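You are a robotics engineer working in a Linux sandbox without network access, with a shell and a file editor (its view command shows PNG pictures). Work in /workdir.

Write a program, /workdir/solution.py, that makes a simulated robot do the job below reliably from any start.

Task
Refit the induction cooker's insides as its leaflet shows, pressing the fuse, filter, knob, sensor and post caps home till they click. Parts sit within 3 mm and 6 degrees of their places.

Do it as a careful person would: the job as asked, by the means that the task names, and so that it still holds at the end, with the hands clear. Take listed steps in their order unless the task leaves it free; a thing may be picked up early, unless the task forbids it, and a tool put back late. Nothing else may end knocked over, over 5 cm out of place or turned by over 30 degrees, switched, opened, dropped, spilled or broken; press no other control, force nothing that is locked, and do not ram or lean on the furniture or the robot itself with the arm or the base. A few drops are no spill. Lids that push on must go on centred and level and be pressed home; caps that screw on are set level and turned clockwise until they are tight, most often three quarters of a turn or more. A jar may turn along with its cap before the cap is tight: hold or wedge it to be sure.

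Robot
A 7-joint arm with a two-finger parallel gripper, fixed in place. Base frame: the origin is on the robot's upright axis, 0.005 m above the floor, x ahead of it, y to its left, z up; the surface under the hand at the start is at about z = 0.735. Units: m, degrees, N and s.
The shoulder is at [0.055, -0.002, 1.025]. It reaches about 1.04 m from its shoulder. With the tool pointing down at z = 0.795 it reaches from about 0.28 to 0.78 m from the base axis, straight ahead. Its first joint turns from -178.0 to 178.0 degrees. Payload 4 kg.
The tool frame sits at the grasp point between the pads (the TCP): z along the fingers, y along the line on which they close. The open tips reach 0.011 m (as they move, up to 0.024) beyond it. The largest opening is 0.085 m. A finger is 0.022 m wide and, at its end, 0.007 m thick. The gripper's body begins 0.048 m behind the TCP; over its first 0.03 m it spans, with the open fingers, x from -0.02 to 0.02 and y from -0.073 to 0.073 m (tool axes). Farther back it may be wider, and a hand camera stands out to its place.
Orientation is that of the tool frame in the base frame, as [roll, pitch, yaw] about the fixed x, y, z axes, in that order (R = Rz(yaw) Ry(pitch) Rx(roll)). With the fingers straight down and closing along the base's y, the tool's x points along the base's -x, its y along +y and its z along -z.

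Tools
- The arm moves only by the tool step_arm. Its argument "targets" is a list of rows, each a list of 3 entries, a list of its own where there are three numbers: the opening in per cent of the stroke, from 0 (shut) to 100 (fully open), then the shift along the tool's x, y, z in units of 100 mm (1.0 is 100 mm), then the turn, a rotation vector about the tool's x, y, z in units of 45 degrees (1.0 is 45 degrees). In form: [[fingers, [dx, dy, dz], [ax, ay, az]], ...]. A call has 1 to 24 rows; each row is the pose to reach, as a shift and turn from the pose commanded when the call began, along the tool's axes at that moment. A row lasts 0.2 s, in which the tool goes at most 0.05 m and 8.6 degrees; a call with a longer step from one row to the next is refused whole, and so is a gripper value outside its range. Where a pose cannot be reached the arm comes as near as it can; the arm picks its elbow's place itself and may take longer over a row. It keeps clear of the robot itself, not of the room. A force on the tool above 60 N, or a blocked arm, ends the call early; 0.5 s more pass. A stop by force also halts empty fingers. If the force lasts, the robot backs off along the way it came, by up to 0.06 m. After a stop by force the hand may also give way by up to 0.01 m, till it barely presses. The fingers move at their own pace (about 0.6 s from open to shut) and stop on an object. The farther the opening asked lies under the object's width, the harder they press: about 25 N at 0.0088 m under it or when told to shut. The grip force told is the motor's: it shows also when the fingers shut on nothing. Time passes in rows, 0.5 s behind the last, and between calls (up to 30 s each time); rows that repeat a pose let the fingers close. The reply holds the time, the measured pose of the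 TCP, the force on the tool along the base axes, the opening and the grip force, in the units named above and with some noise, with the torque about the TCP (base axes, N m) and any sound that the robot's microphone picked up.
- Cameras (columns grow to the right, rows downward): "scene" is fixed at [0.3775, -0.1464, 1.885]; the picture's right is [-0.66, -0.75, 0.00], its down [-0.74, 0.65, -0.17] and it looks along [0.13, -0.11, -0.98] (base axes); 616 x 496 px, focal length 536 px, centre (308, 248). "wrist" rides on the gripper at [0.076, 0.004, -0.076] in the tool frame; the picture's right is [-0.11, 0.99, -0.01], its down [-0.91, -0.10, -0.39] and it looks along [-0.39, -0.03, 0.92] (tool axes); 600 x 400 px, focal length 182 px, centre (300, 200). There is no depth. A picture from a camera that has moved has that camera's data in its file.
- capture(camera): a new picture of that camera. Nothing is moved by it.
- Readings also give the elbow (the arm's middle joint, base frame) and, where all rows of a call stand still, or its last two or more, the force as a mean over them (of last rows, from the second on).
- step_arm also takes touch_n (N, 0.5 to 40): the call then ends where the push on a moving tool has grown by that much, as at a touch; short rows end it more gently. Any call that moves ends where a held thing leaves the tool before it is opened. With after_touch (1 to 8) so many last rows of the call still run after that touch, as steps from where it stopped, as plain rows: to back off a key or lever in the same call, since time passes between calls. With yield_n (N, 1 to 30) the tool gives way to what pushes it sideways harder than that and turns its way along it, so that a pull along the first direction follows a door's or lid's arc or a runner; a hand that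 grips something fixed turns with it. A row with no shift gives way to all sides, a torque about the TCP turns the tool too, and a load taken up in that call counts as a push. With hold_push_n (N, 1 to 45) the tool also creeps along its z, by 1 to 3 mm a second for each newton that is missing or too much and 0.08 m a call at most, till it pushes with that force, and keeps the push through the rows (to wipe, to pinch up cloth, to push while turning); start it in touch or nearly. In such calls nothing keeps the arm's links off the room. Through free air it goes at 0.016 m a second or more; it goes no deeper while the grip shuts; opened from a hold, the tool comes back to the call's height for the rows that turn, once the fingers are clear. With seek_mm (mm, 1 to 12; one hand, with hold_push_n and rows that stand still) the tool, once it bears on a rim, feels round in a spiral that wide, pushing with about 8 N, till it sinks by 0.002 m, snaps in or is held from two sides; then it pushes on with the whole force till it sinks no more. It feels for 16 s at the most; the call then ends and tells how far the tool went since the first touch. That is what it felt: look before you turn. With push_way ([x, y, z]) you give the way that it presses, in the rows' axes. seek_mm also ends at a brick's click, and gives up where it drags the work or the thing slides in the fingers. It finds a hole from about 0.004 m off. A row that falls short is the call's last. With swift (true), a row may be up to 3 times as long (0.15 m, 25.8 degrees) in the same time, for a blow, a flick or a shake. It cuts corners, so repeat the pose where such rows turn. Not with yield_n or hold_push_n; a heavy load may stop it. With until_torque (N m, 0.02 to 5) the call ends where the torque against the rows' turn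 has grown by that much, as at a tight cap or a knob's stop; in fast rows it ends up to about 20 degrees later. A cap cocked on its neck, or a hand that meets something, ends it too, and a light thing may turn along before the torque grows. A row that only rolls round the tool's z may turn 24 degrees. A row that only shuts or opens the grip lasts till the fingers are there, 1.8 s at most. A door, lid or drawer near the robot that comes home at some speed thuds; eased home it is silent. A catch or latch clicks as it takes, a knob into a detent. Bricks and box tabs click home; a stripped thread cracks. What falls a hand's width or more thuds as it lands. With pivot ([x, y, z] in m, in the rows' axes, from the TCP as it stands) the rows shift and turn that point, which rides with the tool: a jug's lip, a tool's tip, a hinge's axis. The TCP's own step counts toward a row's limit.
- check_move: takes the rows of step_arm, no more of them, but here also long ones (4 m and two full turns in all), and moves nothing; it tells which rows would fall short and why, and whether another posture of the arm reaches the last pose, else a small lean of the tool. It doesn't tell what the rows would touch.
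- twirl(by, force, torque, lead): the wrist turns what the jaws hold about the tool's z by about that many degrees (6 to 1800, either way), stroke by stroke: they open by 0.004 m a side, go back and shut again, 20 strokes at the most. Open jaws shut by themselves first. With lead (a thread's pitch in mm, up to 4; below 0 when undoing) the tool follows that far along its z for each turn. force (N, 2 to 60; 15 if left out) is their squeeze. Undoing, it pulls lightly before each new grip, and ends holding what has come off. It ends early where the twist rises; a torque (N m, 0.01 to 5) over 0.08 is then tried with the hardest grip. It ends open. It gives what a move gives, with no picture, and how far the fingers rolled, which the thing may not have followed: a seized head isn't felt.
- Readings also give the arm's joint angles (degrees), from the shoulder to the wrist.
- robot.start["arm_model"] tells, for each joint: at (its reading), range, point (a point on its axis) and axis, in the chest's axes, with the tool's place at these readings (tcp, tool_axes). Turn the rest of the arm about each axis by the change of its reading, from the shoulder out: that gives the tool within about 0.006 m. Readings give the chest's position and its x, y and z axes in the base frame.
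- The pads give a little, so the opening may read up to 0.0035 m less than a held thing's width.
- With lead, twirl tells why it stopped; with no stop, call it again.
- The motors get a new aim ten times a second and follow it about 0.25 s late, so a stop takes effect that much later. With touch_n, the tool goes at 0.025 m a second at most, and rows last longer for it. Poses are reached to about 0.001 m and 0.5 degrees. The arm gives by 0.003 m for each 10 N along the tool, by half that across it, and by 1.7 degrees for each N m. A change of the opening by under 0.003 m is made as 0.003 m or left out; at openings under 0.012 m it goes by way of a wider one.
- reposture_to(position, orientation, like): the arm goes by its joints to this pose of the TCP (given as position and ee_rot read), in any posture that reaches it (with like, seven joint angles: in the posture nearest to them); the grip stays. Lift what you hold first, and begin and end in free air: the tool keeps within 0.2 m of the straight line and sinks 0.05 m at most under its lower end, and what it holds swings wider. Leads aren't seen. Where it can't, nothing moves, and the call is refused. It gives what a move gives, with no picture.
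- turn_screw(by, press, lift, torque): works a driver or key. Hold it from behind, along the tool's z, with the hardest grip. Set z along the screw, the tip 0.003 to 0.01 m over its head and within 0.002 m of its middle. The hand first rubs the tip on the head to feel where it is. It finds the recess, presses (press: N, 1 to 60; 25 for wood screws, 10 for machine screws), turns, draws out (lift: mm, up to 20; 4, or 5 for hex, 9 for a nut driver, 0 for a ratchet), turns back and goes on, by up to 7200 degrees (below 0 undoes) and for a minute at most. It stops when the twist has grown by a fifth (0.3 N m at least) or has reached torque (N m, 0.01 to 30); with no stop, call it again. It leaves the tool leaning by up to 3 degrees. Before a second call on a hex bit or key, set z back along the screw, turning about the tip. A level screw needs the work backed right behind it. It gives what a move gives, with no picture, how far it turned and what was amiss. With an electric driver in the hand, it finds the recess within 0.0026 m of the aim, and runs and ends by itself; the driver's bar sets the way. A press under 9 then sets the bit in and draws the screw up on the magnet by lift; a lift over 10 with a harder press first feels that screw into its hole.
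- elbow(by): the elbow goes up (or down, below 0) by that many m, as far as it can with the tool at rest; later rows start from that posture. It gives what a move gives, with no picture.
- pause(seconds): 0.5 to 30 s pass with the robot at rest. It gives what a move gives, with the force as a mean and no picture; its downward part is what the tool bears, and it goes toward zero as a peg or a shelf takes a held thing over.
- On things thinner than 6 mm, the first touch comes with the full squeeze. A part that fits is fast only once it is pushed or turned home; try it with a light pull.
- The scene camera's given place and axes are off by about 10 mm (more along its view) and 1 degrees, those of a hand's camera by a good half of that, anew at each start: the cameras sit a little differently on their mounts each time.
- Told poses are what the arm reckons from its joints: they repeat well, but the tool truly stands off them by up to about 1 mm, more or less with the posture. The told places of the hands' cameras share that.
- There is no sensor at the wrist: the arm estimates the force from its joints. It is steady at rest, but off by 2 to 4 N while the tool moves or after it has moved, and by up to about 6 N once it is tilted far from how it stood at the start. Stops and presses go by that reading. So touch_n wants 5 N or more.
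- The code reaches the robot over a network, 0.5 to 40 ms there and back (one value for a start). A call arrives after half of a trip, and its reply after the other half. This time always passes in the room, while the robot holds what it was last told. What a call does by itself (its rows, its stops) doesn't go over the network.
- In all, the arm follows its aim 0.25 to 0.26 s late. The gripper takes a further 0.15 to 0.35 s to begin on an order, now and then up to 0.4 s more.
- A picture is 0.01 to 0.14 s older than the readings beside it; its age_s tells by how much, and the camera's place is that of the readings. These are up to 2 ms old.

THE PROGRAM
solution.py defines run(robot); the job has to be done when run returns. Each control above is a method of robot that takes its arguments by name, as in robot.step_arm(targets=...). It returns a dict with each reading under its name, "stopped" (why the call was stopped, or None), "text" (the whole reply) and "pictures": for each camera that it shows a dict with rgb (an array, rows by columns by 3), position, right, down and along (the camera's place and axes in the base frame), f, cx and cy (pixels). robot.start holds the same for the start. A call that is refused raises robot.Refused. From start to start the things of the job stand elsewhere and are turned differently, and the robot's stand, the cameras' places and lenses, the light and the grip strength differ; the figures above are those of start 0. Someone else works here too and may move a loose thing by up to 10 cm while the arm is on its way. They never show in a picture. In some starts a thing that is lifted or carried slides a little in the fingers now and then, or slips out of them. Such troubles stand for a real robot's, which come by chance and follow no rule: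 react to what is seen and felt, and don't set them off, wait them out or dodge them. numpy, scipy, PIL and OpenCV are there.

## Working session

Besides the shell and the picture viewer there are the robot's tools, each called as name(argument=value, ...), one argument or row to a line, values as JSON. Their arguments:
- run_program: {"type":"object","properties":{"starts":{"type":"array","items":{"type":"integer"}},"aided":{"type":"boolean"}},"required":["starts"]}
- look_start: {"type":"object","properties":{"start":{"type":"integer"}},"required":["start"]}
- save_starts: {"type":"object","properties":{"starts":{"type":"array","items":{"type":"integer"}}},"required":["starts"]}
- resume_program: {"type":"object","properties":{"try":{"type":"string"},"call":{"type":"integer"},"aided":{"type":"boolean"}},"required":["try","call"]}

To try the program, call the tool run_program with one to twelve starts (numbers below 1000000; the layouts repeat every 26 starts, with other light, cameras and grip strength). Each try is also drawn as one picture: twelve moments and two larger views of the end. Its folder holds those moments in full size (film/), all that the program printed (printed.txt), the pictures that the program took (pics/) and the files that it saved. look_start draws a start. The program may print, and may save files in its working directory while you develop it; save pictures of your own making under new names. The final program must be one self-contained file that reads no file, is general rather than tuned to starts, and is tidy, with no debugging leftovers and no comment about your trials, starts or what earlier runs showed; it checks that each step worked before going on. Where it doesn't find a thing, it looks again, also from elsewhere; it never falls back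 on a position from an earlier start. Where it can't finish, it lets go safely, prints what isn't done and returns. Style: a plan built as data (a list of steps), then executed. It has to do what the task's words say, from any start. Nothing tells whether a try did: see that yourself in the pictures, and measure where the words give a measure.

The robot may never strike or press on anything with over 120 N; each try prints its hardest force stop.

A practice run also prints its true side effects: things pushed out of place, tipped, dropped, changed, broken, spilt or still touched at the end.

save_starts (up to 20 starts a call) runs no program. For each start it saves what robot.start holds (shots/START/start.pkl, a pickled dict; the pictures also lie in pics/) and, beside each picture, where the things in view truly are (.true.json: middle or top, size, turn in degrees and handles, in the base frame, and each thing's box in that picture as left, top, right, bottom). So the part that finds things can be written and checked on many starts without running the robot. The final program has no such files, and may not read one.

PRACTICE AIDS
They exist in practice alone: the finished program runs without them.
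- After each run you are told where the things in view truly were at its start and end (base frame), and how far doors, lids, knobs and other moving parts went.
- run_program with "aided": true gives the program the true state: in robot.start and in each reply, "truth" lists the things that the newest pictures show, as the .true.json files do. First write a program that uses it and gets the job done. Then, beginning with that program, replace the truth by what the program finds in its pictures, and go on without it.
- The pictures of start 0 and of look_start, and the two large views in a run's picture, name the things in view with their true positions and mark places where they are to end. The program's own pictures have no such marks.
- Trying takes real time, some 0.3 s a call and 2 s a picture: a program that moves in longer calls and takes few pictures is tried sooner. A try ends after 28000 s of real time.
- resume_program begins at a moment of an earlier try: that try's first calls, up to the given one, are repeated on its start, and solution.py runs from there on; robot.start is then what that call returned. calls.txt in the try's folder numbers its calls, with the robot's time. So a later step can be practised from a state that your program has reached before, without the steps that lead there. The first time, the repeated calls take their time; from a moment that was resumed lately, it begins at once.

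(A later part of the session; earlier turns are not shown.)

```bash
cd /workdir && cat src/c_view.py src/d_find.py
```

```text
# ---------------------------------------------------------------- pictures and edge fitting

def tone(rgb):
    """Log brightness (halved), red over green and blue over yellow; shade changes only the first."""
    r, g, b = np.moveaxis(np.log(np.maximum(np.float32(rgb), 0) + 12), -1, 0)
    return np.stack([(r + g + b) / 6, r - g, b - (r + g) / 2], -1)


TONES = tone(list(COLOURS.values()))
VAGUE = np.isin(list(COLOURS), ("metal", "hole"))
SIDE_SHADE = 0.27
EDGE_NOISE = 0.5


class Camera:
    """What is learnt about a camera: the shift and turn that correct its told place, and how it shows colours."""

    def __init__(self):
        self.lens, self.tones = np.zeros(6), TONES.copy()


def sample(image, pixels, how=cv2.INTER_LINEAR):
    return cv2.remap(image, pixels.astype(np.float32), None, how)


class Body:
    """A thing of some kind at a pose."""

    def __init__(self, kind, where, scale=1.0):
        self.kind, self.shape, self.pose, self.scale = kind, kind.shape, where, scale

    @property
    def frame(self):
        return self.pose * [self.scale, self.scale, self.scale, 1]

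    @property
    def middle(self):
        return apply(self.frame, self.shape.middle)

    @property
    def corners(self):
        return apply(self.frame, self.shape.corners)

    @property
    def radius(self):
        return norm(self.shape.high - self.shape.low) * self.scale / 2

    @property
    def foot(self):
        return np.r_[self.middle[:2], self.corners[:, 2].min()]

    @property
    def is_upright(self):
        return self.pose[2, 2] > 0.9

    @property
    def period(self):
        """The turn about the upright after which it looks the same."""
        return self.kind.period if abs(self.pose[2, 2]) > 0.9 else 360

    @property
    def play(self):
        """The spread of its pose while it rests on a level surface."""
        return 10, 10, 0.03, 0.01, 0.01, 0.01 if self.period == ROUND else 10

    def posed(self, where):
        return Body(self.kind, where, self.scale)

    def cast(self, eye, rays):
        back = inv(self.frame)
        depth, solid, normal = self.shape.cast(apply(back, eye), rays @ back[:3, :3].T)
        colours = np.array([list(COLOURS).index(s.colour) for s in self.shape.solids])
        return depth, colours[solid], normal @ self.pose[:3, :3].T

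    def gap(self, other, limit):
        """The room between two bodies (below 0: they overlap), up to limit."""
        apart = cdist(*(apply(b.frame, b.shape.centres) for b in (self, other)))
        if (apart > np.add.outer(self.shape.radii * self.scale, other.shape.radii * other.scale) + limit).all():
            return limit
        return min(a.shape.gap(apply(inv(a.frame) @ b.frame, b.shape.sparse), limit / a.scale) * a.scale
                   for a, b in ((self, other), (other, self)))

    def is_near(self, other, distance):
        return self.gap(other, distance + 1) < distance

    def overlaps(self, other):
        return self.gap(other, 0) < -4 or (self.kind is other.kind and norm(self.middle - other.middle) < 12)


def hand(tool, opening):
    return Body(Kind("hand", hand_shape(round(opening, 1)), 360, ()), tool)


class View:
    """A picture, with the hand as it stood if that is in it."""

    def __init__(self, picture, camera, gripper=None):
        self.rgb, self.lens, self.tones, self.hand = np.float32(picture["rgb"]), camera.lens, camera.tones, gripper
        self.told = pose(np.array(picture["position"]) * 1000)
        self.told[:3, :3] = Rotation.from_matrix(np.array([picture[k] for k in ("right", "down", "along")]).T).as_matrix()
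        self.optics = np.array([picture["f"], picture["cx"] - 0.5, picture["cy"] - 0.5])

    def camera(self, lens=None):
        lens = self.lens if lens is None else lens
        f, cx, cy = self.optics
        return np.array([[f, 0, cx, 0], [0, f, cy, 0], [0, 0, 1, 0]]) @ inv(self.told @ pose(lens[:3], lens[3:6]))

    @property
    def eye(self):
        return apply(self.told, self.lens[:3])

    def rays(self, pixels, lens=None):
        return np.c_[pixels, np.ones(len(pixels))] @ inv(self.camera(lens)[:, :3]).T

    def shows(self, pixels, margin=4):
        return ((pixels > margin) & (pixels < np.array(self.rgb.shape[1::-1]) - 1 - margin)).all(-1)

    def trace(self, pixels, bodies):
        """What the pixels would show of the bodies: depth, body's number, colour's number and normal."""
        rays, n = self.rays(pixels), len(pixels)
        depth, owner, colour, normal = np.full(n, 1e5), np.full(n, -1), np.zeros(n, int), np.zeros((n, 3))
        for k, body in enumerate(bodies):
            t, paint, face = body.cast(self.eye, rays)
            first = t < depth
            depth[first], owner[first], colour[first], normal[first] = t[first], k, paint[first], face[first]
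        return depth, owner, colour, normal


class Outline:
    """The points on a body's edges that a view should show, with the change of colour expected across them."""

    def __init__(self, body, view, others=(), pitch=1.5):
        shape, P = body.shape, view.camera() @ body.frame
        sight = apply(inv(body.frame), view.eye) - shape.points
        a, b = (sight * shape.face_a).sum(1) > 0, (sight * shape.face_b).sum(1) > 0
        index = np.flatnonzero((a != b) | (a & shape.creased))
        pixels = project(P, shape.points[index])
        step = project(P, shape.points[index] + shape.tangents[index] * shape.spacing) - pixels
        keep = view.shows(pixels) & (shape.rank[index] * pitch < norm(step, axis=1))
        points, pixels, across = shape.points[index[keep]], pixels[keep], unit(step[keep])[:, ::-1] * [1, -1]
        bodies = [body, *others] + ([view.hand] if view.hand not in (None, body) else [])
        traced = view.trace(np.vstack([pixels + 0.2 * across, pixels - 0.2 * across]), bodies)
        depth, owner, colour, normal = (v.reshape(2, len(points), *v.shape[1:]) for v in traced)
        distance = apply(P, points)[:, 2]
        slack = 2.5 * distance / view.optics[0]
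        differs = ((colour[0] != colour[1]) | ((normal[0] * normal[1]).sum(1) < 0.8)
                   | (abs(depth[0] - depth[1]) > 4 * slack))
        keep = differs & ((owner == 0) & (abs(depth - distance) < slack)).any(0) & (depth > distance - slack).all(0)
        self.view, self.points, self.across = view, points[keep], across[keep]
        self.contrast = np.subtract(*view.tones[colour[:, keep]])
        self.plain = (norm(self.contrast, axis=1) > 0.25) & ~VAGUE[colour[:, keep]].any(0)

    def match(self, P, window):
        """For each point, the likeliest edge within the window (pixels) and how much it is to be trusted."""
        pixels = project(P, self.points)
        if not len(pixels):
            return pixels, np.zeros(0)
        steps = np.arange(-np.ceil(2 * window) - 3, np.ceil(2 * window) + 4) / 2
        line = pixels[:, None] + steps[:, None] * self.across[:, None]
        along = self.across[:, None, ::-1] * [0.5, -0.5]
        profile = sum(sample(self.view.rgb, line + k * along, cv2.INTER_CUBIC) for k in (-1, 1)) / 2
        light = np.maximum(profile, 0) ** 2 / (2 * np.maximum(profile.mean((1, 2), keepdims=True), 20))
        slope = norm(light[:, 2:] - light[:, :-2], axis=2)
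        before, here, after = slope[:, :-2], slope[:, 1:-1], slope[:, 2:]
        tones = tone(profile)
        alike = (unit(tones[:, 4:] - tones[:, :-4]) * unit(self.contrast)[:, None]).sum(2)
        agrees = np.where(self.plain[:, None], np.clip(2 * alike - 0.4, 0, 1), min(1, 1.5 / window))
        strength = here ** 2 / (here ** 2 + (6 + 0.1 * profile[:, 2:-2].mean(2)) ** 2)
        trust = ((here >= before) & (here > after)) * strength * agrees
        best = np.arange(len(pixels)), (trust * np.sqrt(here) * np.exp(-(steps[2:-2] / window) ** 2)).argmax(1)
        bend = np.minimum(before[best] - 2 * here[best] + after[best], -1e-6)
        offset = steps[2:-2][best[1]] + np.clip((before[best] - after[best]) / bend / 4, -0.25, 0.25)
        return pixels + offset[:, None] * self.across, trust[best] ** 2


def fit_edges(outlines, cameras, x, spread, windows):
    """Adjust x, expected within spread of 0, till the outlines lie on edges under the projections cameras(x).

    Returns x, its covariance and, for each outline, how well each of its points is borne out.
    """
    x, spread = np.array(x, float), np.array(spread, float)
    for window in windows:
        start = np.array(cameras(x))
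        slopes = np.stack([(np.array(cameras(x + 1e-3 * e)) - start) / 1e-3 for e in np.eye(len(x))], -1)
        rows, misses, trusts = [], [], []
        for outline, P, slope in zip(outlines, start, slopes):
            found, trust = outline.match(P, window)
            points, pixels = np.c_[outline.points, np.ones(len(found))], project(P, outline.points)
            line = np.c_[outline.across, -(outline.across * pixels).sum(1)] / (points @ P[2])[:, None]
            rows.append((line[:, :, None] * points[:, None]).reshape(-1, 12) @ slope.reshape(12, -1))
            misses.append(((found - pixels) * outline.across).sum(1))
            trusts.append(trust)
        J, miss, trust, step = np.vstack(rows), np.hstack(misses), np.hstack(trusts), 0 * x
        for _ in range(5):
            weight = trust / (1 + ((miss - J @ step) / (0.6 * window)) ** 2) ** 2 / EDGE_NOISE ** 2
            covariance = inv((J.T * weight) @ J + np.diag(spread ** -2))
            step = covariance @ (J.T @ (weight * miss) - x / spread ** 2)
        x += step
    return x, covariance, [np.sqrt(t) * np.exp(-((m - r @ step) / 0.7) ** 2) for r, m, t in zip(rows, misses, trusts)]


def share(support):
    return sum(s.sum() for s in support) / (sum(map(len, support)) + 3)


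Fit = namedtuple("Fit", "move support")


def fit(bodies, views, spread, others=(), axes=np.eye(4), stages=((3, 2), (1.5, 1, 1))):
    """The move that brings the bodies, as one, onto their edges; spread is the error expected along and about the axes."""
    centre = shifted(axes, bodies[0].middle - axes[:3, 3])
    x = np.zeros(6)

    def move(x):
        return centre @ pose(x[:3], x[3:]) @ inv(centre)

    def cameras(x):
        return [P @ body.frame for P in [view.camera() @ move(x) for view in views] for body in bodies]

    for windows in stages:
        now = [body.posed(move(x) @ body.pose) for body in bodies]
        outlines = [Outline(body, view, [b for b in (*now, *others) if b is not body]) for view in views for body in now]
        x, _, support = fit_edges(outlines, cameras, x, spread, windows)
    return Fit(move(x), share(support))


# ---------------------------------------------------------------- finding things

Patch = namedtuple("Patch", "points tones inside")
Find = namedtuple("Find", "score likeness support body")


def grid(*axes):
    return np.stack(np.meshgrid(*axes), -1).reshape(-1, len(axes))


def with_rim(mask, width):
    return cv2.distanceTransform(np.uint8(~mask), cv2.DIST_L2, 3).ravel() <= width


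def plumb(body, spots, side=1):
    """The height and colour of a body over these (x, y), seen from above (side 1) or below (-1)."""
    far = np.r_[body.middle[:2], side * 1e5]
    depth, colour, _ = body.cast(far, (np.c_[spots, np.zeros(len(spots))] - far) / 1e5)
    return side * (1e5 - np.minimum(depth, 2e5)), colour


def breadth(body):
    return np.median(body.shape.high - body.shape.low) * body.scale


def sector(height, step, radii=(330, 980), azimuths=(-108, 40)):
    """Spots on the table around the robot."""
    spots = grid(*[np.arange(-radii[1], radii[1], step)] * 2)
    spots = spots[(np.digitize(norm(spots, axis=1), radii) == 1) & (np.digitize(heading(spots.T), azimuths) == 1)]
    return np.c_[spots + SHOULDER[:2], np.full(len(spots), height)]


def disc(middle, radius, step):
    spots = grid(*[np.arange(-(radius // step), radius // step + 1) * step] * 2, [0])
    return middle + spots[norm(spots, axis=1) <= radius]


def put(body, place):
    """The body with its middle at a place (x, y, z, turn)."""
    return body.posed(at(*place) @ pose(-body.middle) @ body.pose)


def peaks(places, scores, apart, period, count):
    """The best places that differ from each other."""
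    places = places[np.argsort(-scores)[:20000]]
    for _ in range(count):
        if len(places):
            yield places[0]
            off = places - places[0]
            places = places[(norm(off[:, :2], axis=1) > apart) | (abs(wrap(off[:, 3], period)) > 30)]


class Search:
    """Seeks things in what a picture shows beyond the known bodies."""

    def __init__(self, view, known=()):
        self.view, self.known = view, []
        self.seen = tone(cv2.GaussianBlur(view.rgb, (0, 0), 0.6))
        self.background = np.tile(np.float32([*view.tones[0], 1e5]), (*view.rgb.shape[:2], 1))
        self.add(*known, *[view.hand] * bool(view.hand))

    def add(self, *bodies):
        rows, columns = self.view.rgb.shape[:2]
        for body in bodies:
            corners = np.clip(project(self.view.camera(), body.corners), 0, (columns - 1, rows - 1)).astype(int)
            pixels = grid(*[np.arange(low, high, 2) for low, high in zip(corners.min(0), corners.max(0))])
            depth, tones = self.render(pixels + 0.5, [body])
            front = depth < self.background[pixels[:, 1], pixels[:, 0], 3]
            for du, dv in grid((0, 1), (0, 1)):
                self.background[pixels[front, 1] + dv, pixels[front, 0] + du] = np.c_[tones, depth][front]
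        self.known += [body for body in bodies if body is not self.view.hand]
        self.unexplained = self.seen - self.background[..., :3]

    def render(self, pixels, bodies):
        depth, owner, colour, normal = self.view.trace(pixels, bodies)
        return depth, self.view.tones[colour] - np.outer((owner >= 0) * (1 - abs(normal[:, 2])), (SIDE_SHADE, 0, 0))

    def plan_patch(self, body):
        """Points on and around a body, as from straight above."""
        low, high = body.corners.min(0), body.corners.max(0)
        for pitch in (np.sqrt(breadth(body) * 0.6), 1.8):
            xs, ys = (np.arange(low[k] - 2.5 * pitch, high[k] + 3 * pitch, pitch) for k in (0, 1))
            (top, colour), (bottom, _) = (plumb(body, grid(xs, ys), side) for side in (1, -1))
            inside = top > bottom
            if inside.mean() > 0.1:
                break
        keep = with_rim(inside.reshape(len(ys), -1), 2)
        heights = NearestNDInterpolator(grid(xs, ys)[inside], (top + bottom)[inside] / 2)(grid(xs, ys))
        return Patch(np.c_[grid(xs, ys), heights][keep] - body.middle, self.view.tones[colour[keep]], inside[keep])

    def seen_patch(self, body):
        """Points on and around a body, as this picture would show it."""
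        view = self.view
        corners = np.clip(project(view.camera(), body.corners), -100, 700)
        low, high, distance = corners.min(0), corners.max(0), apply(view.camera(), body.middle)[2]
        pitch = max(1, np.sqrt((high - low).prod()) / 32)
        rim = max(2.5 * pitch, np.sqrt(breadth(body)) * view.optics[0] / max(distance, 50))
        xs, ys = (np.arange(low[k] - rim, high[k] + rim, pitch) for k in (0, 1))
        depth, tones = self.render(grid(xs, ys), [body])
        inside = depth < 1e4
        keep = with_rim(inside.reshape(len(ys), -1), rim / pitch) | ~inside.any()
        points = view.eye + view.rays(grid(xs, ys)) * np.where(inside, depth, distance)[:, None]
        return Patch(points[keep] - body.middle, tones[keep], inside[keep])

    def likeness(self, patch, places):
        """For each place (x, y, z, turn), how well the patch accounts for the picture there: at best 1."""
        if len(places) > 1000:
            return np.hstack([self.likeness(patch, part) for part in np.array_split(places, len(places) // 500)])
        frames = np.zeros((len(places), 4, 4))
        frames[:, :3, :3] = Rotation.from_rotvec(places[:, 3:] * UP, degrees=True).as_matrix()
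        frames[:, :3, 3], frames[:, 3, 3] = places[:, :3], 1
        u, v, depth = np.float32(self.view.camera() @ frames).swapaxes(0, 1) @ np.float32(np.c_[patch.points, patch.inside * 0 + 1].T)
        depth = np.maximum(depth, 10)
        seen = cv2.remap(self.unexplained, u / depth, v / depth, cv2.INTER_LINEAR)
        behind = cv2.remap(self.background, u / depth, v / depth, cv2.INTER_NEAREST)
        visible = np.float32(depth < behind[..., 3] + 2)
        own, count = visible * patch.inside, visible.sum(1) + 1e-3
        alike, total = 0, 0.002 * count
        for k, allowance in enumerate((0.95, 0.75, 0.75)):
            a, b = seen[..., k] * visible, (np.float32(patch.tones[:, k]) - behind[..., k]) * own
            sum_a, sum_b = a.sum(1), b.sum(1)
            alike += 2 * ((a * b).sum(1) - allowance * sum_a * sum_b / count)
            total += (a * a + b * b).sum(1) - allowance * (sum_a ** 2 + sum_b ** 2) / count
        return alike / total * np.minimum(1, own.sum(1) / (0.5 * patch.inside.sum() + 1e-3))

    def climb(self, patch, place, steps):
        for shrink in (1, 1, 0.5, 0.25, 0.125):
            places = place + grid(*[(-step, 0, step) if step else (0,) for step in steps]) * shrink
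            scores = self.likeness(patch, places)
            place = places[scores.argmax()]
        return place

    def judge(self, body, spread):
        """Fit a body that is nearly in place to its edges, and tell how well it matches the picture."""
        move, support = fit([body], [self.view], spread, self.known)
        body = body.posed(move @ body.pose)
        likeness = self.likeness(self.seen_patch(body), np.r_[body.middle, 0][None])[0]
        return Find(likeness + support, likeness, support, body)

    def by_colour(self, body, area, count):
        """Poses of a body, on any of the spots that area(step) lists, at which the picture has its colours."""
        step, period = min(breadth(body) / 3, 25), body.period
        turn = 0 if period == ROUND else min(np.degrees(step / body.radius), 20)
        patch, steps = self.plan_patch(body), np.array([step, step, 0, turn]) / 2
        spots, turns = area(step) + (0, 0, body.middle[2]), np.arange(0, period, turn or period)
        spots = spots[self.view.shows(project(self.view.camera(), spots), -60)]
        if not len(spots):
            return
        places = np.c_[np.repeat(spots, len(turns), 0), np.tile(turns, len(spots))]
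        places = [self.climb(patch, place, steps)
                  for place in peaks(places, self.likeness(patch, places), 2.5 * step, period, 4 * count)]
        best = put(body, places[self.likeness(patch, np.array(places)).argmax()])
        about = [np.r_[apply(at(*best.pose[:3, 3], yaw), body.middle - body.pose[:3, 3]), yaw] for yaw in range(0, period, 3)]
        places = np.array(places + [self.climb(patch, about[self.likeness(patch, np.array(about)).argmax()], steps / 2)])
        for place in peaks(places, self.likeness(patch, places), 2.5 * step, period, count):
            rough = put(body, place)
            yield put(rough, self.climb(self.seen_patch(rough), np.r_[rough.middle, 0], steps))

    def by_stripes(self, body, area, count):
        """Poses of the heat sink at which the picture has the stripes of its fins."""
        spots, pitch = area(6), FIN_PITCH * body.scale
        low, high = spots.min(0) - 40, spots.max(0) + 40
        xs, ys = (np.arange(low[k], high[k], 2) for k in (0, 1))
        plane = grid(xs, ys, [np.median(spots[:, 2]) + 2 * body.middle[2]]).reshape(len(ys), -1, 3)
        pixels = project(self.view.camera(), plane)
        flat = sample(self.seen[..., 0], pixels)
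        bare = (sample(self.background[..., 3], pixels, cv2.INTER_NEAREST) > apply(self.view.camera(), plane)[..., 2])
        flat = np.tanh(12 * (cv2.GaussianBlur(flat, (0, 0), 0.5) - cv2.GaussianBlur(flat, (0, 0), 1.5))) * bare
        column, row = np.round((spots - low)[:, :2] / 2).astype(int).T
        places, scores = [], []
        for turn in range(0, 180, 5):
            way = at(yaw=turn)[:3, 0]
            wave = np.complex64(flat * np.exp(2j * np.pi * np.float32(plane @ way / pitch)))
            wave = cv2.GaussianBlur(np.dstack([wave.real, wave.imag]), (0, 0), 6)[row, column] @ (1, 1j)
            onto_gap = wrap((np.angle(wave) / (2 * np.pi) + 0.5) * pitch - spots @ way, pitch)
            places.append(np.c_[spots + np.outer(onto_gap, way) + (0, 0, body.middle[2]), np.full(len(spots), turn)])
            scores.append(abs(wave))
        for place in peaks(np.vstack(places), np.hstack(scores), 40, 30, count):
            for shift in np.arange(-1, 1.1, 0.5) * pitch:
                yield body.posed(put(body, place).pose @ at(shift))

    def find(self, body, area, count=5, play=lambda body: body.play):
        """The best matches of a body that rests as it is posed, turned about the upright and shifted over an area."""
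        guesses = list(self.by_colour(body, area, count))
        if body.kind is HEAT_SINK and body.is_upright:
            guesses += self.by_stripes(body, area, count)
        return sorted((self.judge(guess, play(guess)) for guess in guesses), key=lambda f: -f.score)

    def find_any_size(self, kind, scales, area):
        finds = []
        for *_, body in self.find(Body(kind, np.eye(4), np.median(scales)), area, 3)[:1]:
            for scale in scales:
                finds += self.find(Body(kind, np.eye(4), scale), partial(disc, body.foot, 60), 2)
        return sorted(finds, key=lambda f: -f.score)


# ---------------------------------------------------------------- calibration

LENS_SPREAD = np.array([7, 7, 10, 0.6, 0.6, 0.6])


def learn_table(view, height):
    pixels = project(view.camera(), sector(height, 12, (520, 800), (-75, -15)))
    if view.shows(pixels).any():
        view.tones[0] = np.median(tone(sample(view.rgb, pixels[None, view.shows(pixels)])[0]), 0)


def learn_cast(view, bodies):
    """Take the camera's colour cast from the light and the dark faces of known bodies."""
    search = Search(view, bodies)
    known, light = search.background[..., 3] < 1e4, search.background[..., 0] > 2.4
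    casts = [np.median(search.unexplained[faces], 0) for faces in (known & light, known & ~light) if faces.any()]
    view.tones[1:] += np.mean(casts or [0], 0) * np.array([0.5, 1, 1])


def fit_lens(view, bodies, spread, stages):
    """Correct the camera's place till the bodies lie on their edges, and tell how well they do."""
    for windows in stages:
        outlines = [Outline(body, view, [b for b in bodies if b is not body], 3) for body in bodies]
        view.lens[:], _, support = fit_edges(outlines, lambda x: [view.camera(x) @ b.frame for b in bodies],
                                             view.lens, spread, windows)
    return share(support)


def seek_lens(view, bodies, spread, guesses):
    trials = []
    for view.lens[:] in guesses:
        trials.append((fit_lens(view, bodies, spread, ((8, 6, 4, 3), (2, 1.5, 1))), tuple(view.lens)))
    support, view.lens[:] = max(trials)
    return support


def lens_from_fingers(views):
    """Place the hand's camera by the fingers, which stand out dark in the brightest of all its views."""
    view = copy(views[0])
    view.rgb = np.max([v.rgb for v in views], 0)
    return seek_lens(view, [view.hand], (10, 10, 10, 0.02, 0.02, 0.02), grid(*[(-7, 0, 7)] * 2, (-12, 0, 12), *[[0]] * 3))


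def lens_from_chassis(views, chassis):
    """Fit the hand's camera and the chassis' pose and size together; gives the chassis and its poorest support."""
    lens = views[0].lens

    def changed(x):
        return Body(CHASSIS, chassis.pose @ pose(x[6:9], x[9:12]), chassis.scale + x[12] / 100)

    def cameras(x):
        return [v.camera(x[:6]) @ b.frame for v in views for b in (changed(x), v.hand)]

    for windows in ((8, 6, 4), (4, 3, 2), (1.5, 1, 1)):
        outlines = [Outline(b, v, pitch=pitch) for v in views for b, pitch in ((chassis, 1.5), (v.hand, 6))]
        x, _, support = fit_edges(outlines, cameras, np.r_[lens, np.zeros(7)],
                                  np.r_[LENS_SPREAD, 20, 20, 20, 0.05, 0.05, 5, 5], windows)
        lens[:], chassis = x[:6], changed(x)
    return chassis, min(share([s]) for s in support[::2])


def lens_from_known(view, chassis):
    """Place the fixed camera by the chassis, whose true pose is known."""
    finds = Search(view).find_any_size(CHASSIS, chassis.scale * np.arange(0.94, 1.07, 0.03), partial(disc, chassis.foot, 90))
    guesses = [np.r_[apply(inv(view.told) @ chassis.frame @ inv(find.body.frame), view.eye), 0, 0, 0] for find in finds[:4]]
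    return seek_lens(view, [chassis], 2 * LENS_SPREAD, [np.zeros(6)] + [g for g in guesses if norm(g) < 120])
```

```bash
cd /workdir && cat src/e_arm.py && sed -n 1,300p src/f_job.py
```

```text
# ---------------------------------------------------------------- the arm

SHOULDER = np.array([60, 0, 1025])
WRIST = (0, 0, -309.5)
UPPER_ARM, FOREARM = 420.8, 314.3
REACH = 716
STRENGTH = 33
STROKE = 85
GIVE = np.array([0.15, 0.15, 0.3])


def polar(T):
    """A tool pose about the first joint: azimuth, radius, height, roll, and its lean sideways and inward."""
    azimuth = heading(T[:3, 3] - SHOULDER)
    local = at(yaw=-azimuth) @ T
    lean = unit(np.cross(-UP, local[:3, 2])) * angle(-UP, local[:3, 2])
    return np.array([azimuth, norm((T[:3, 3] - SHOULDER)[:2]), T[2, 3], heading((turned(*-lean) @ local)[:, 0]), *lean[:2]])


def from_polar(azimuth, radius, height, roll=0, sideways=0, inward=0):
    return at(*SHOULDER[:2], 0, azimuth) @ at(radius, 0, height) @ turned(sideways, inward) @ at(yaw=roll) @ turned(x=180)


def stretch(T):
    return norm(apply(T, WRIST) - SHOULDER)


def strain(T, weight):
    """The torque (N m) that the shoulder needs to hold the arm and a load at this tool pose."""
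    wrist, distance = apply(T, WRIST) - SHOULDER, stretch(T)
    bend = np.arccos(min(1, (UPPER_ARM ** 2 + distance ** 2 - FOREARM ** 2) / (2 * UPPER_ARM * distance)))
    elbow = UPPER_ARM * np.sin(np.arccos(wrist[2] / distance) - bend)
    return (19.4 * (elbow + norm(wrist[:2])) + (10 + weight) * (T[:3, 3] - SHOULDER)[:2] @ unit(wrist[:2])) / 1000


def raised(T, by):
    return shifted(T, by * UP)


def sweep(first, last, pace):
    """Poses from one polar pose to another, easing in and out, each within a row of the one before."""
    count = 2
    while True:
        poses = [from_polar(*(first + (last - first) * (1 - np.cos(t)) / 2)) for t in np.linspace(0, np.pi, count + 1)]
        steps = [inv(a) @ b for a, b in zip(poses, poses[1:])]
        excess = max(max(norm(s[:3, 3]) / pace, norm(turn_of(s)) / 7.8) for s in steps)
        if excess <= 1:
            return poses[1:]
        count = max(count + 1, int(count * excess))


class Arm:
    """The robot's controls, in terms of tool poses in the base frame."""

    def __init__(self, robot):
        self.robot = robot
        self.clicked = False
        self.read(robot.start)
        self.asked, self.unloaded = self.opening, self.force

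    def read(self, reply):
        self.pose = pose(np.array(reply["position"]) * 1000)
        self.pose[:3, :3] = Rotation.from_euler("xyz", reply["ee_rot"], degrees=True).as_matrix()
        self.opening = float(np.clip(reply["gripper_width"] * 1000, 0, STROKE))
        self.force, self.joints = np.array(reply["wrist_force"]), reply["joint angles"]
        self.stopped = reply.get("stopped")
        heard = str(reply.get("heard"))
        self.clicked = self.clicked + heard.count("snap") + heard.count("click") > heard.count("pop")

    @property
    def polar(self):
        here = polar(self.pose)
        here[3] = self.joints[6] + wrap(here[3] - self.joints[6])
        return here

    def follow(self, poses, **options):
        """Go through the poses, a row each; False if something stopped the arm."""
        for first in range(0, len(poses), 24):
            steps = [inv(self.pose) @ T for T in poses[first:first + 24]]
            rows = [[100 * self.asked / STROKE, (s[:3, 3] / 100).tolist(), (turn_of(s) / 45).tolist()] for s in steps]
            self.read(self.robot.step_arm(targets=rows, **options))
            if self.stopped or norm((self.pose - poses[first:first + 24][-1])[:3, 3]) > 15:
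                return False
        return True

    def line(self, goal, pace, rest=0, **options):
        """Go straight to the goal at so many mm a row, then rest for some rows."""
        step = inv(self.pose) @ goal
        count = int(max(norm(step[:3, 3]) / pace, norm(turn_of(step)) / 6)) + 1
        poses = [self.pose @ pose(step[:3, 3] * t, turn_of(step) * t) for t in np.arange(1, count + 1) / count]
        return self.follow(poses + [goal] * rest, **options)

    def lower(self, goal):
        """Go down past a pose till the hand or its load touches; gives the height left over that pose."""
        self.pause()
        self.unloaded = self.force
        self.line(raised(goal, -6.5), 1.2, touch_n=8)
        self.pause()
        height = self.pose[2, 3] - goal[2, 3]
        note('lowered', (self.pose - goal)[:3, 3], self.force[2] - self.unloaded[2])
        self.ease()
        return height

    def ease(self):
        """Take most of the push off what the hand bears on."""
        load = self.force - self.unloaded
        if load[2] > 4:
            self.line(shifted(self.pose, 0.8 * GIVE * load), 3)

    def push(self, force, rub=0):
        """Push straight down, giving way to what pushes sideways and rubbing to and fro along the pads by so much."""
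        aside = GIVE * (self.force - self.unloaded) * (1.3, 1.3, 0)
        way = at(yaw=heading(self.pose[:, 0]))[:3, 0]
        swings = np.r_[np.zeros(7), np.sin(np.linspace(0, 2 * np.pi, 16 if rub else 0))]
        self.follow([shifted(self.pose, aside + rub * swing * way) for swing in swings],
                    hold_push_n=force, push_way=(-UP @ self.pose[:3, :3]).tolist())

    def set_opening(self, opening):
        self.asked = float(np.clip(opening, 0, STROKE))
        self.follow([self.pose] * 2)

    def pause(self):
        self.read(self.robot.pause(seconds=0.5))

    def reposture(self, goal):
        """Go to a pose in free air with the elbow up."""
        angles = Rotation.from_matrix(goal[:3, :3]).as_euler("xyz", degrees=True)
        self.read(self.robot.reposture_to(position=(goal[:3, 3] / 1000).tolist(), orientation=angles.tolist(),
                                          like=[polar(goal)[0], 18, 0, 88, 0, 74, 0]))


# ---------------------------------------------------------------- what stands on the table

Hold = namedtuple("Hold", "tool width cost")
MARGIN = 10
LARGEST_FIRST = (COIL, POWER_BOARD, DISPLAY, FAN, FILTER, FUSE, HEAT_SINK, KNOB, SLEEVE, CAP, SENSOR)
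ON_SIDE = [turned(y=90), turned(y=-90), turned(x=90), turned(x=-90)]


def resting(kind, scale, turn=np.eye(4)):
    """A body, turned so, with its foot on the origin."""
    body = Body(kind, turn, scale)
    return body.posed(shifted(turn, -body.foot))


def rests(kind, scale):
    """The ways in which a kind of part can lie, upright first."""
    turns = [np.eye(4)]
    if kind.weight == 1 and kind is not FUSE:
        turns += ON_SIDE[::4 if kind.period < 180 else 2] + [turned(x=180)] * (kind is not SLEEVE)
    return [resting(kind, scale, turn) for turn in turns]


def symmetries(kind):
    rolls = (0, -10, 10, -18, 18, -23, 23) if kind is FUSE else (0,)
    return [at(yaw=yaw) @ turned(x=roll) for roll in rolls for yaw in range(0, 360, kind.period)]


def holds(part):
    """Poses of the tool in the part's frame, the most upright first."""
    found = []
    for grip in part.kind.grips:
        width, extra = grip.width * part.scale, 12 * (grip.width != part.kind.grips[0].width)
        for lean in range(-60, 61, 6) if part.is_upright else range(-180, 180, 10):
            sine = np.sin(np.radians(lean))
            if abs(lean) <= 60:
                along, depth = np.sign(lean) * max(0, 11 - 2 / (abs(sine) + 1e-6)), 0
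                rise = (11 - abs(along)) * abs(sine)
            else:
                along, depth, rise = 0, 5, 4
            for flip in (-90, 90):
                middle = at(*np.array(grip[:3]) * part.scale + rise * UP, grip.yaw + flip)
                tool = middle @ turned(x=180) @ turned(y=lean) @ at(along, 0, depth - fingertip(width))
                if hand(tool, round(width + MARGIN)).gap(part.posed(np.eye(4)), 2) > 0.7:
                    found.append(Hold(tool, width, abs(lean) + extra))
    return sorted(found, key=lambda hold: hold.cost)


def squared_up(where, hold, kind):
    """A part's pose in the tool frame once the closing pads have centred it and laid its faces flat."""
    if kind.period != ROUND and kind is not COIL:
        tip = at(z=fingertip(hold.width))
        where = tip @ turned(*np.degrees(np.cross((where @ hold.tool)[:3, 1], (0, 1, 0)))) @ inv(tip) @ where
    return shifted(where, (0, -apply(where @ hold.tool, fingertip(hold.width) * UP)[1], 0))


class Bench:
    """The things on the table as they were last seen: the cooker, the loose parts and the fixtures."""

    def __init__(self):
        self.table, self.scale, self.strength = 740, 1.0, STRENGTH
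        self.cooker, self.loose, self.fixtures = [], [], []
        self.decoys, self.ground = [], []

    @property
    def leaflets(self):
        return [b for b in self.fixtures if b.kind is LEAFLET]

    def others(self, *bodies):
        return [b for b in self.cooker + self.loose + self.fixtures if b not in bodies]

    def seat(self, step):
        host = next(b for b in self.cooker if b.kind is step.host)
        return host.pose @ at(*step.seat[:3, 3] * self.scale)

    def seats(self, step):
        return [self.seat(step) @ turn for turn in symmetries(step.kind)]

    def missing(self, kind):
        return sum(step.kind is kind for step in PLAN) - sum(b.kind is kind for b in self.others())

    def whole_cooker(self):
        """The cooker as one body, in its own frame."""
        back = inv(self.cooker[0].frame)
        solids = [solid for b in self.cooker for solid in moved(back @ b.frame, *b.shape.solids)]
        return Body(CHASSIS._replace(shape=Shape(solids)), np.eye(4), self.scale)

    def move_cooker(self, move):
        for body in self.cooker:
            body.pose = move @ body.pose

    def surfaces(self, area, step):
        """The spots of an area, each lifted onto the cooker where that stands."""
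        spots = area(step)
        for body in self.cooker:
            spots[:, 2] = np.maximum(spots[:, 2], plumb(body, spots[:, :2])[0])
        return spots

    def is_on_cooker(self, part):
        return any(part.is_near(b, 3) for b in self.cooker)

    def play(self, part):
        """The spread of a loose part's pose: if it touches the cooker, it may lie askew."""
        return (5, 5, 5, 10, 10, 10) if self.is_on_cooker(part) else part.play

    def doubt(self, part):
        """How much better than usual a picture has to show a part at this pose: clutter and print deceive."""
        return (0.08 * (not part.is_upright) + 0.3 * self.is_on_cooker(part)
                + 0.5 * any(part.is_near(b, 12) for b in self.leaflets))

    def candidates(self, search, kind, area, any_way_up, count):
        """What a picture shows of a kind of part in an area, the best first."""
        guises = rests(kind, self.scale)[:None if any_way_up else 1]
        if kind is FUSE:
            guises = [resting(LOADED_CRADLE, self.scale)] + guises * any_way_up
        area = partial(self.surfaces, area) if any_way_up else area
        decoys = [spot for k, spot in self.decoys if k is kind]
        finds = [find._replace(score=find.score - self.doubt(find.body))
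                 for guise in guises for find in search.find(guise, area, count, self.play)
                 if not any(map(find.body.overlaps, search.known))
                 and all(norm(find.body.middle - spot) > 15 for spot in decoys)]
        return sorted(finds, key=lambda find: -find.score)

    def mark_ground(self, body):
        """Where something has stood, there is table."""
        self.ground.append(body.corners[body.corners[:, 2] < self.table + 8, :2])

    def adopt(self, body):
        self.mark_ground(body)
        if body.kind is LOADED_CRADLE:
            self.fixtures.append(Body(CRADLE, body.pose, self.scale))
            body = Body(FUSE, body.pose @ at(z=FUSE_HEIGHT * self.scale), self.scale)
        self.loose.append(body)
        return body

    def forget(self, part):
        self.loose.remove(part)
        self.fixtures = [b for b in self.fixtures if not (b.kind is CRADLE and part.kind is FUSE and b.is_near(part, 2))]

    def survey(self, view, kinds=LARGEST_FIRST, any_way_up=False, least=1.0):
        """Adopt the missing parts of these kinds that a picture shows well enough."""
        search = Search(view, self.others())
        for kind in filter(self.missing, kinds):
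            for find in self.candidates(search, kind, partial(sector, self.table), any_way_up, 30 // kind.weight):
                if self.missing(kind) and find.score > least and not any(map(find.body.overlaps, search.known)):
                    note('survey', kind.name, np.array(find[1:3]), find.body.middle, find.body.pose[2, :3])
                    self.adopt(find.body)
                    search.add(find.body)

    def review(self, view):
        """Find those parts anew that a picture no longer shows where they were; the latest is left to a close look."""
        for part in self.loose[:-1]:
            if Search(view, self.others(part)).judge(part, self.play(part)).score < 0.6:
                self.forget(part)
        self.survey(view)

    def find_leaflet(self, search):
        area = partial(sector, self.table, radii=(550, 1200))
        for find in search.find_any_size(LEAFLET, np.arange(0.88, 1.2, 0.04), area)[:1]:
            note('leaflet', np.array(find[1:3]), find.body.middle, find.body.scale)
            self.fixtures = [b for b in self.fixtures if b.kind is not LEAFLET] + [find.body]
            self.mark_ground(find.body)

    def room(self, part, view):
        """A function that tells how far points on the table are from anything but this part."""
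        xs = ys = np.arange(-1200, 1200, 4)
        cells, search = grid(xs, ys, [self.table]), Search(view, self.others())
        pixels = project(view.camera(), cells).reshape(len(ys), -1, 2)
        strange = norm(sample(search.unexplained, pixels) * (0.6, 1, 1), axis=2) > 0.2
        taken = strange & (sample(search.background, pixels)[..., 3] > 9e4) | ~view.shows(pixels)
        taken = cv2.morphologyEx(np.uint8(taken), cv2.MORPH_OPEN, np.ones((3, 3)))
        for body in self.others(part):
            cv2.fillConvexPoly(taken, cv2.convexHull(np.int32((body.corners[:, :2] - xs[0]) / 4)), 1)
        distances = 4 * cv2.distanceTransform(1 - taken, cv2.DIST_L2, 3)
        return lambda points: sample(distances, (points[..., :2] - xs[0]) / 4)

    def rate(self, hold, part, where):
        """The cost of having a hold on a part at this pose."""
        tool = where @ hold.tool
        if max(stretch(tool), stretch(raised(tool, 40)) - 5) > REACH or tool[2, 2] > -0.42 or abs(tool[2, 1]) > 0.6:
            return np.inf
        hands = [hand(tool, round(hold.width + extra)) for extra in (0, MARGIN)]
        if min(h.foot[2] for h in hands) < self.table + 0.8:
            return np.inf
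        room = min(h.gap(b, 20) - 12 if b.kind is LEAFLET else h.gap(b, 8) for h in hands for b in self.others(part))
        if room < 0.7:
            return np.inf
        _, _, _, roll, _, inward = polar(tool)
        overload = max(0, strain(tool, part.kind.weight * self.scale ** 3) - self.strength)
        return (40 / room + 30 * overload + abs(roll) / 40 + 2 * max(0, abs(roll) - 160) + max(0, inward)
                + max(0, stretch(tool) - 680) / 3 + max(0, 380 - stretch(tool)) + 150 * abs(tool[2, 1]))

    def best_pose(self, hold, part, poses):
        return min(((self.rate(hold, part, T), T) for T in poses), key=lambda choice: choice[0], default=(np.inf, None))

    def choose(self, part, goal_lists):
        """The best hold that serves both where the part lies and at a goal, and the first list that has such a goal.

        The frame of a symmetric part is turned to suit that hold.
        """
        options, starts = holds(part), [part.pose @ T for T in symmetries(part.kind)]
        here = lru_cache(None)(lambda k: self.best_pose(options[k], part, starts))
        for goals in filter(None, goal_lists):
            least, best = np.inf, None
            for k, hold in enumerate(options):
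                if hold.cost + 10 < least and hold.cost + here(k)[0] + 5 < least:
                    cost = hold.cost + here(k)[0] + self.best_pose(hold, part, goals)[0]
                    if cost < least:
                        least, best = cost, k
            note('hold', least, len(goals), best is not None and (options[best][1:], polar(here(best)[1] @ options[best].tool)))
            if best is not None:
                part.pose = here(best)[1]
                return options[best], goals
        return None, None

    def pressing(self, part, tool):
        """The pose of the shut hand on top of a part: upright if it can be, and turned little from this tool pose."""
        choices = []
        for lean in range(-42, 43, 6):
            tip = turned(x=180) @ turned(y=lean) @ at(11 * np.sign(lean), 0, -fingertip(0))
            for turn in range(-180, 180, 180 if part.kind is FUSE else 30):
                top = at(*part.middle[:2], part.corners[:, 2].max(), heading(tool[:, 0]) + turn)
                choices.append((self.rate(Hold(tip, 0, 0), part, top) + abs(lean) + abs(turn) / 10, top @ tip))
        note('pressing', min(c[0] for c in choices))
        cost, goal = min(choices, key=lambda choice: choice[0])
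        if cost == np.inf:
            raise Trouble(f"the fingers cannot get at the {part.kind.name}")
        return goal

    def laid(self, rest, room):
        """For each turn about the upright, a good pose on the bare table for a part that rests so."""
        spots = sector(self.table, 10, (380, 820))
        spots = spots[Delaunay(np.vstack(self.ground)).find_simplex(spots[:, :2]) >= 0]
        radii = norm((spots - SHOULDER)[:, :2], axis=1)
        effort = ((radii - 540) / 25) ** 2 + norm(spots - self.cooker[0].foot, axis=1) / 30
        poses = []
        for body in (rest.posed(at(yaw=yaw) @ rest.pose) for yaw in range(0, 360, 15)):
            clear = room(spots[:, None] + apply(body.frame, body.shape.sparse[::3])).min(1)
            best = np.argmin(effort + 600 / np.clip(clear - 4, 1e-3, 60))
            if clear[best] > 6:
                turns = range(0, 1 if rest.is_upright else 360, max(rest.kind.period, 90))
                poses += [shifted(body.pose, spots[best]) @ at(yaw=turn) for turn in turns]
        return poses

    def layings(self, step, part, view):
        """Lists of poses on the table for a part; the more easily it goes on from there to its seat, the earlier."""
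        room = self.room(part, view)
        upright, *fallen = rests(part.kind, self.scale)
        poses, goals = self.laid(upright, room), self.seats(step)
        for _ in range(2):
            onward = [(hold.cost + self.best_pose(hold, part, goals)[0], hold) for hold in holds(upright)]
            costs = [min([np.inf] + [cost + self.rate(hold, part, T) for cost, hold in onward if cost < np.inf])
                     for T in poses]
            for limit in (50, 70, 100, np.inf):
                yield (goals := [T for T, cost in zip(poses, costs) if cost < limit])
        yield poses
        for rest in fallen:
            yield self.laid(rest, room)


# ---------------------------------------------------------------- skills

HOME = from_polar(-45, 420, 1030)
PARKED = from_polar(-110, 330, 1080)
TOUR = [from_polar(azimuth, 560, 930, roll) for azimuth in (-90, -65, -40, -15, 10) for roll in (-90, 90)]
# Views of the chassis: the hand's roll, lean, height over the table and distance from the middle.
CHASSIS_VIEWS = ((-160, 0, 190, 70), (-150, -25, 130, -10), (-70, 0, 130, 60),
                 (0, 20, 140, 110), (70, 0, 130, 60), (150, -25, 130, -10))
SIZES = np.arange(0.87, 1.16, 0.03)
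NUDGES = ((0, 0), (0, 0), (1.2, 0), (-1.2, 0), (0, 1), (0, -1))
PRESSES = (16, 26, 33, 39, 45, 45)
SLIDE_SPREAD = (0.5, 0.5, 1.2)
SIGHT_ERROR = 0.35
ATTEMPTS = 12
BORNE_OUT = 0.28


class Fitter:
    """Carries out the steps of the plan."""

    def __init__(self, robot):
        self.robot, self.arm, self.bench = robot, Arm(robot), Bench()
        self.scene, self.wrist = Camera(), Camera()
        self.step = self.held = self.hold = self.grip_support = None
        self.upset, self.mishaps = False, 0

    # ---- moving

    def in_hand(self, tool=None):
        return [self.held.posed((self.arm.pose if tool is None else tool) @ self.held.pose)] if self.held else []

    def moving(self, tool):
        return [hand(tool, round(min(self.arm.opening, self.arm.asked + STROKE * bool(self.held)))), *self.in_hand(tool)]

    def aloft(self, tool):
        """The tool pose raised till the hand and its load pass over the cooker and the parts."""
        top = max([self.bench.table] + [b.corners[:, 2].max() for b in self.bench.cooker + self.bench.loose])
        return raised(tool, max(0, top + 14 - min(b.foot[2] for b in self.moving(tool))))
```

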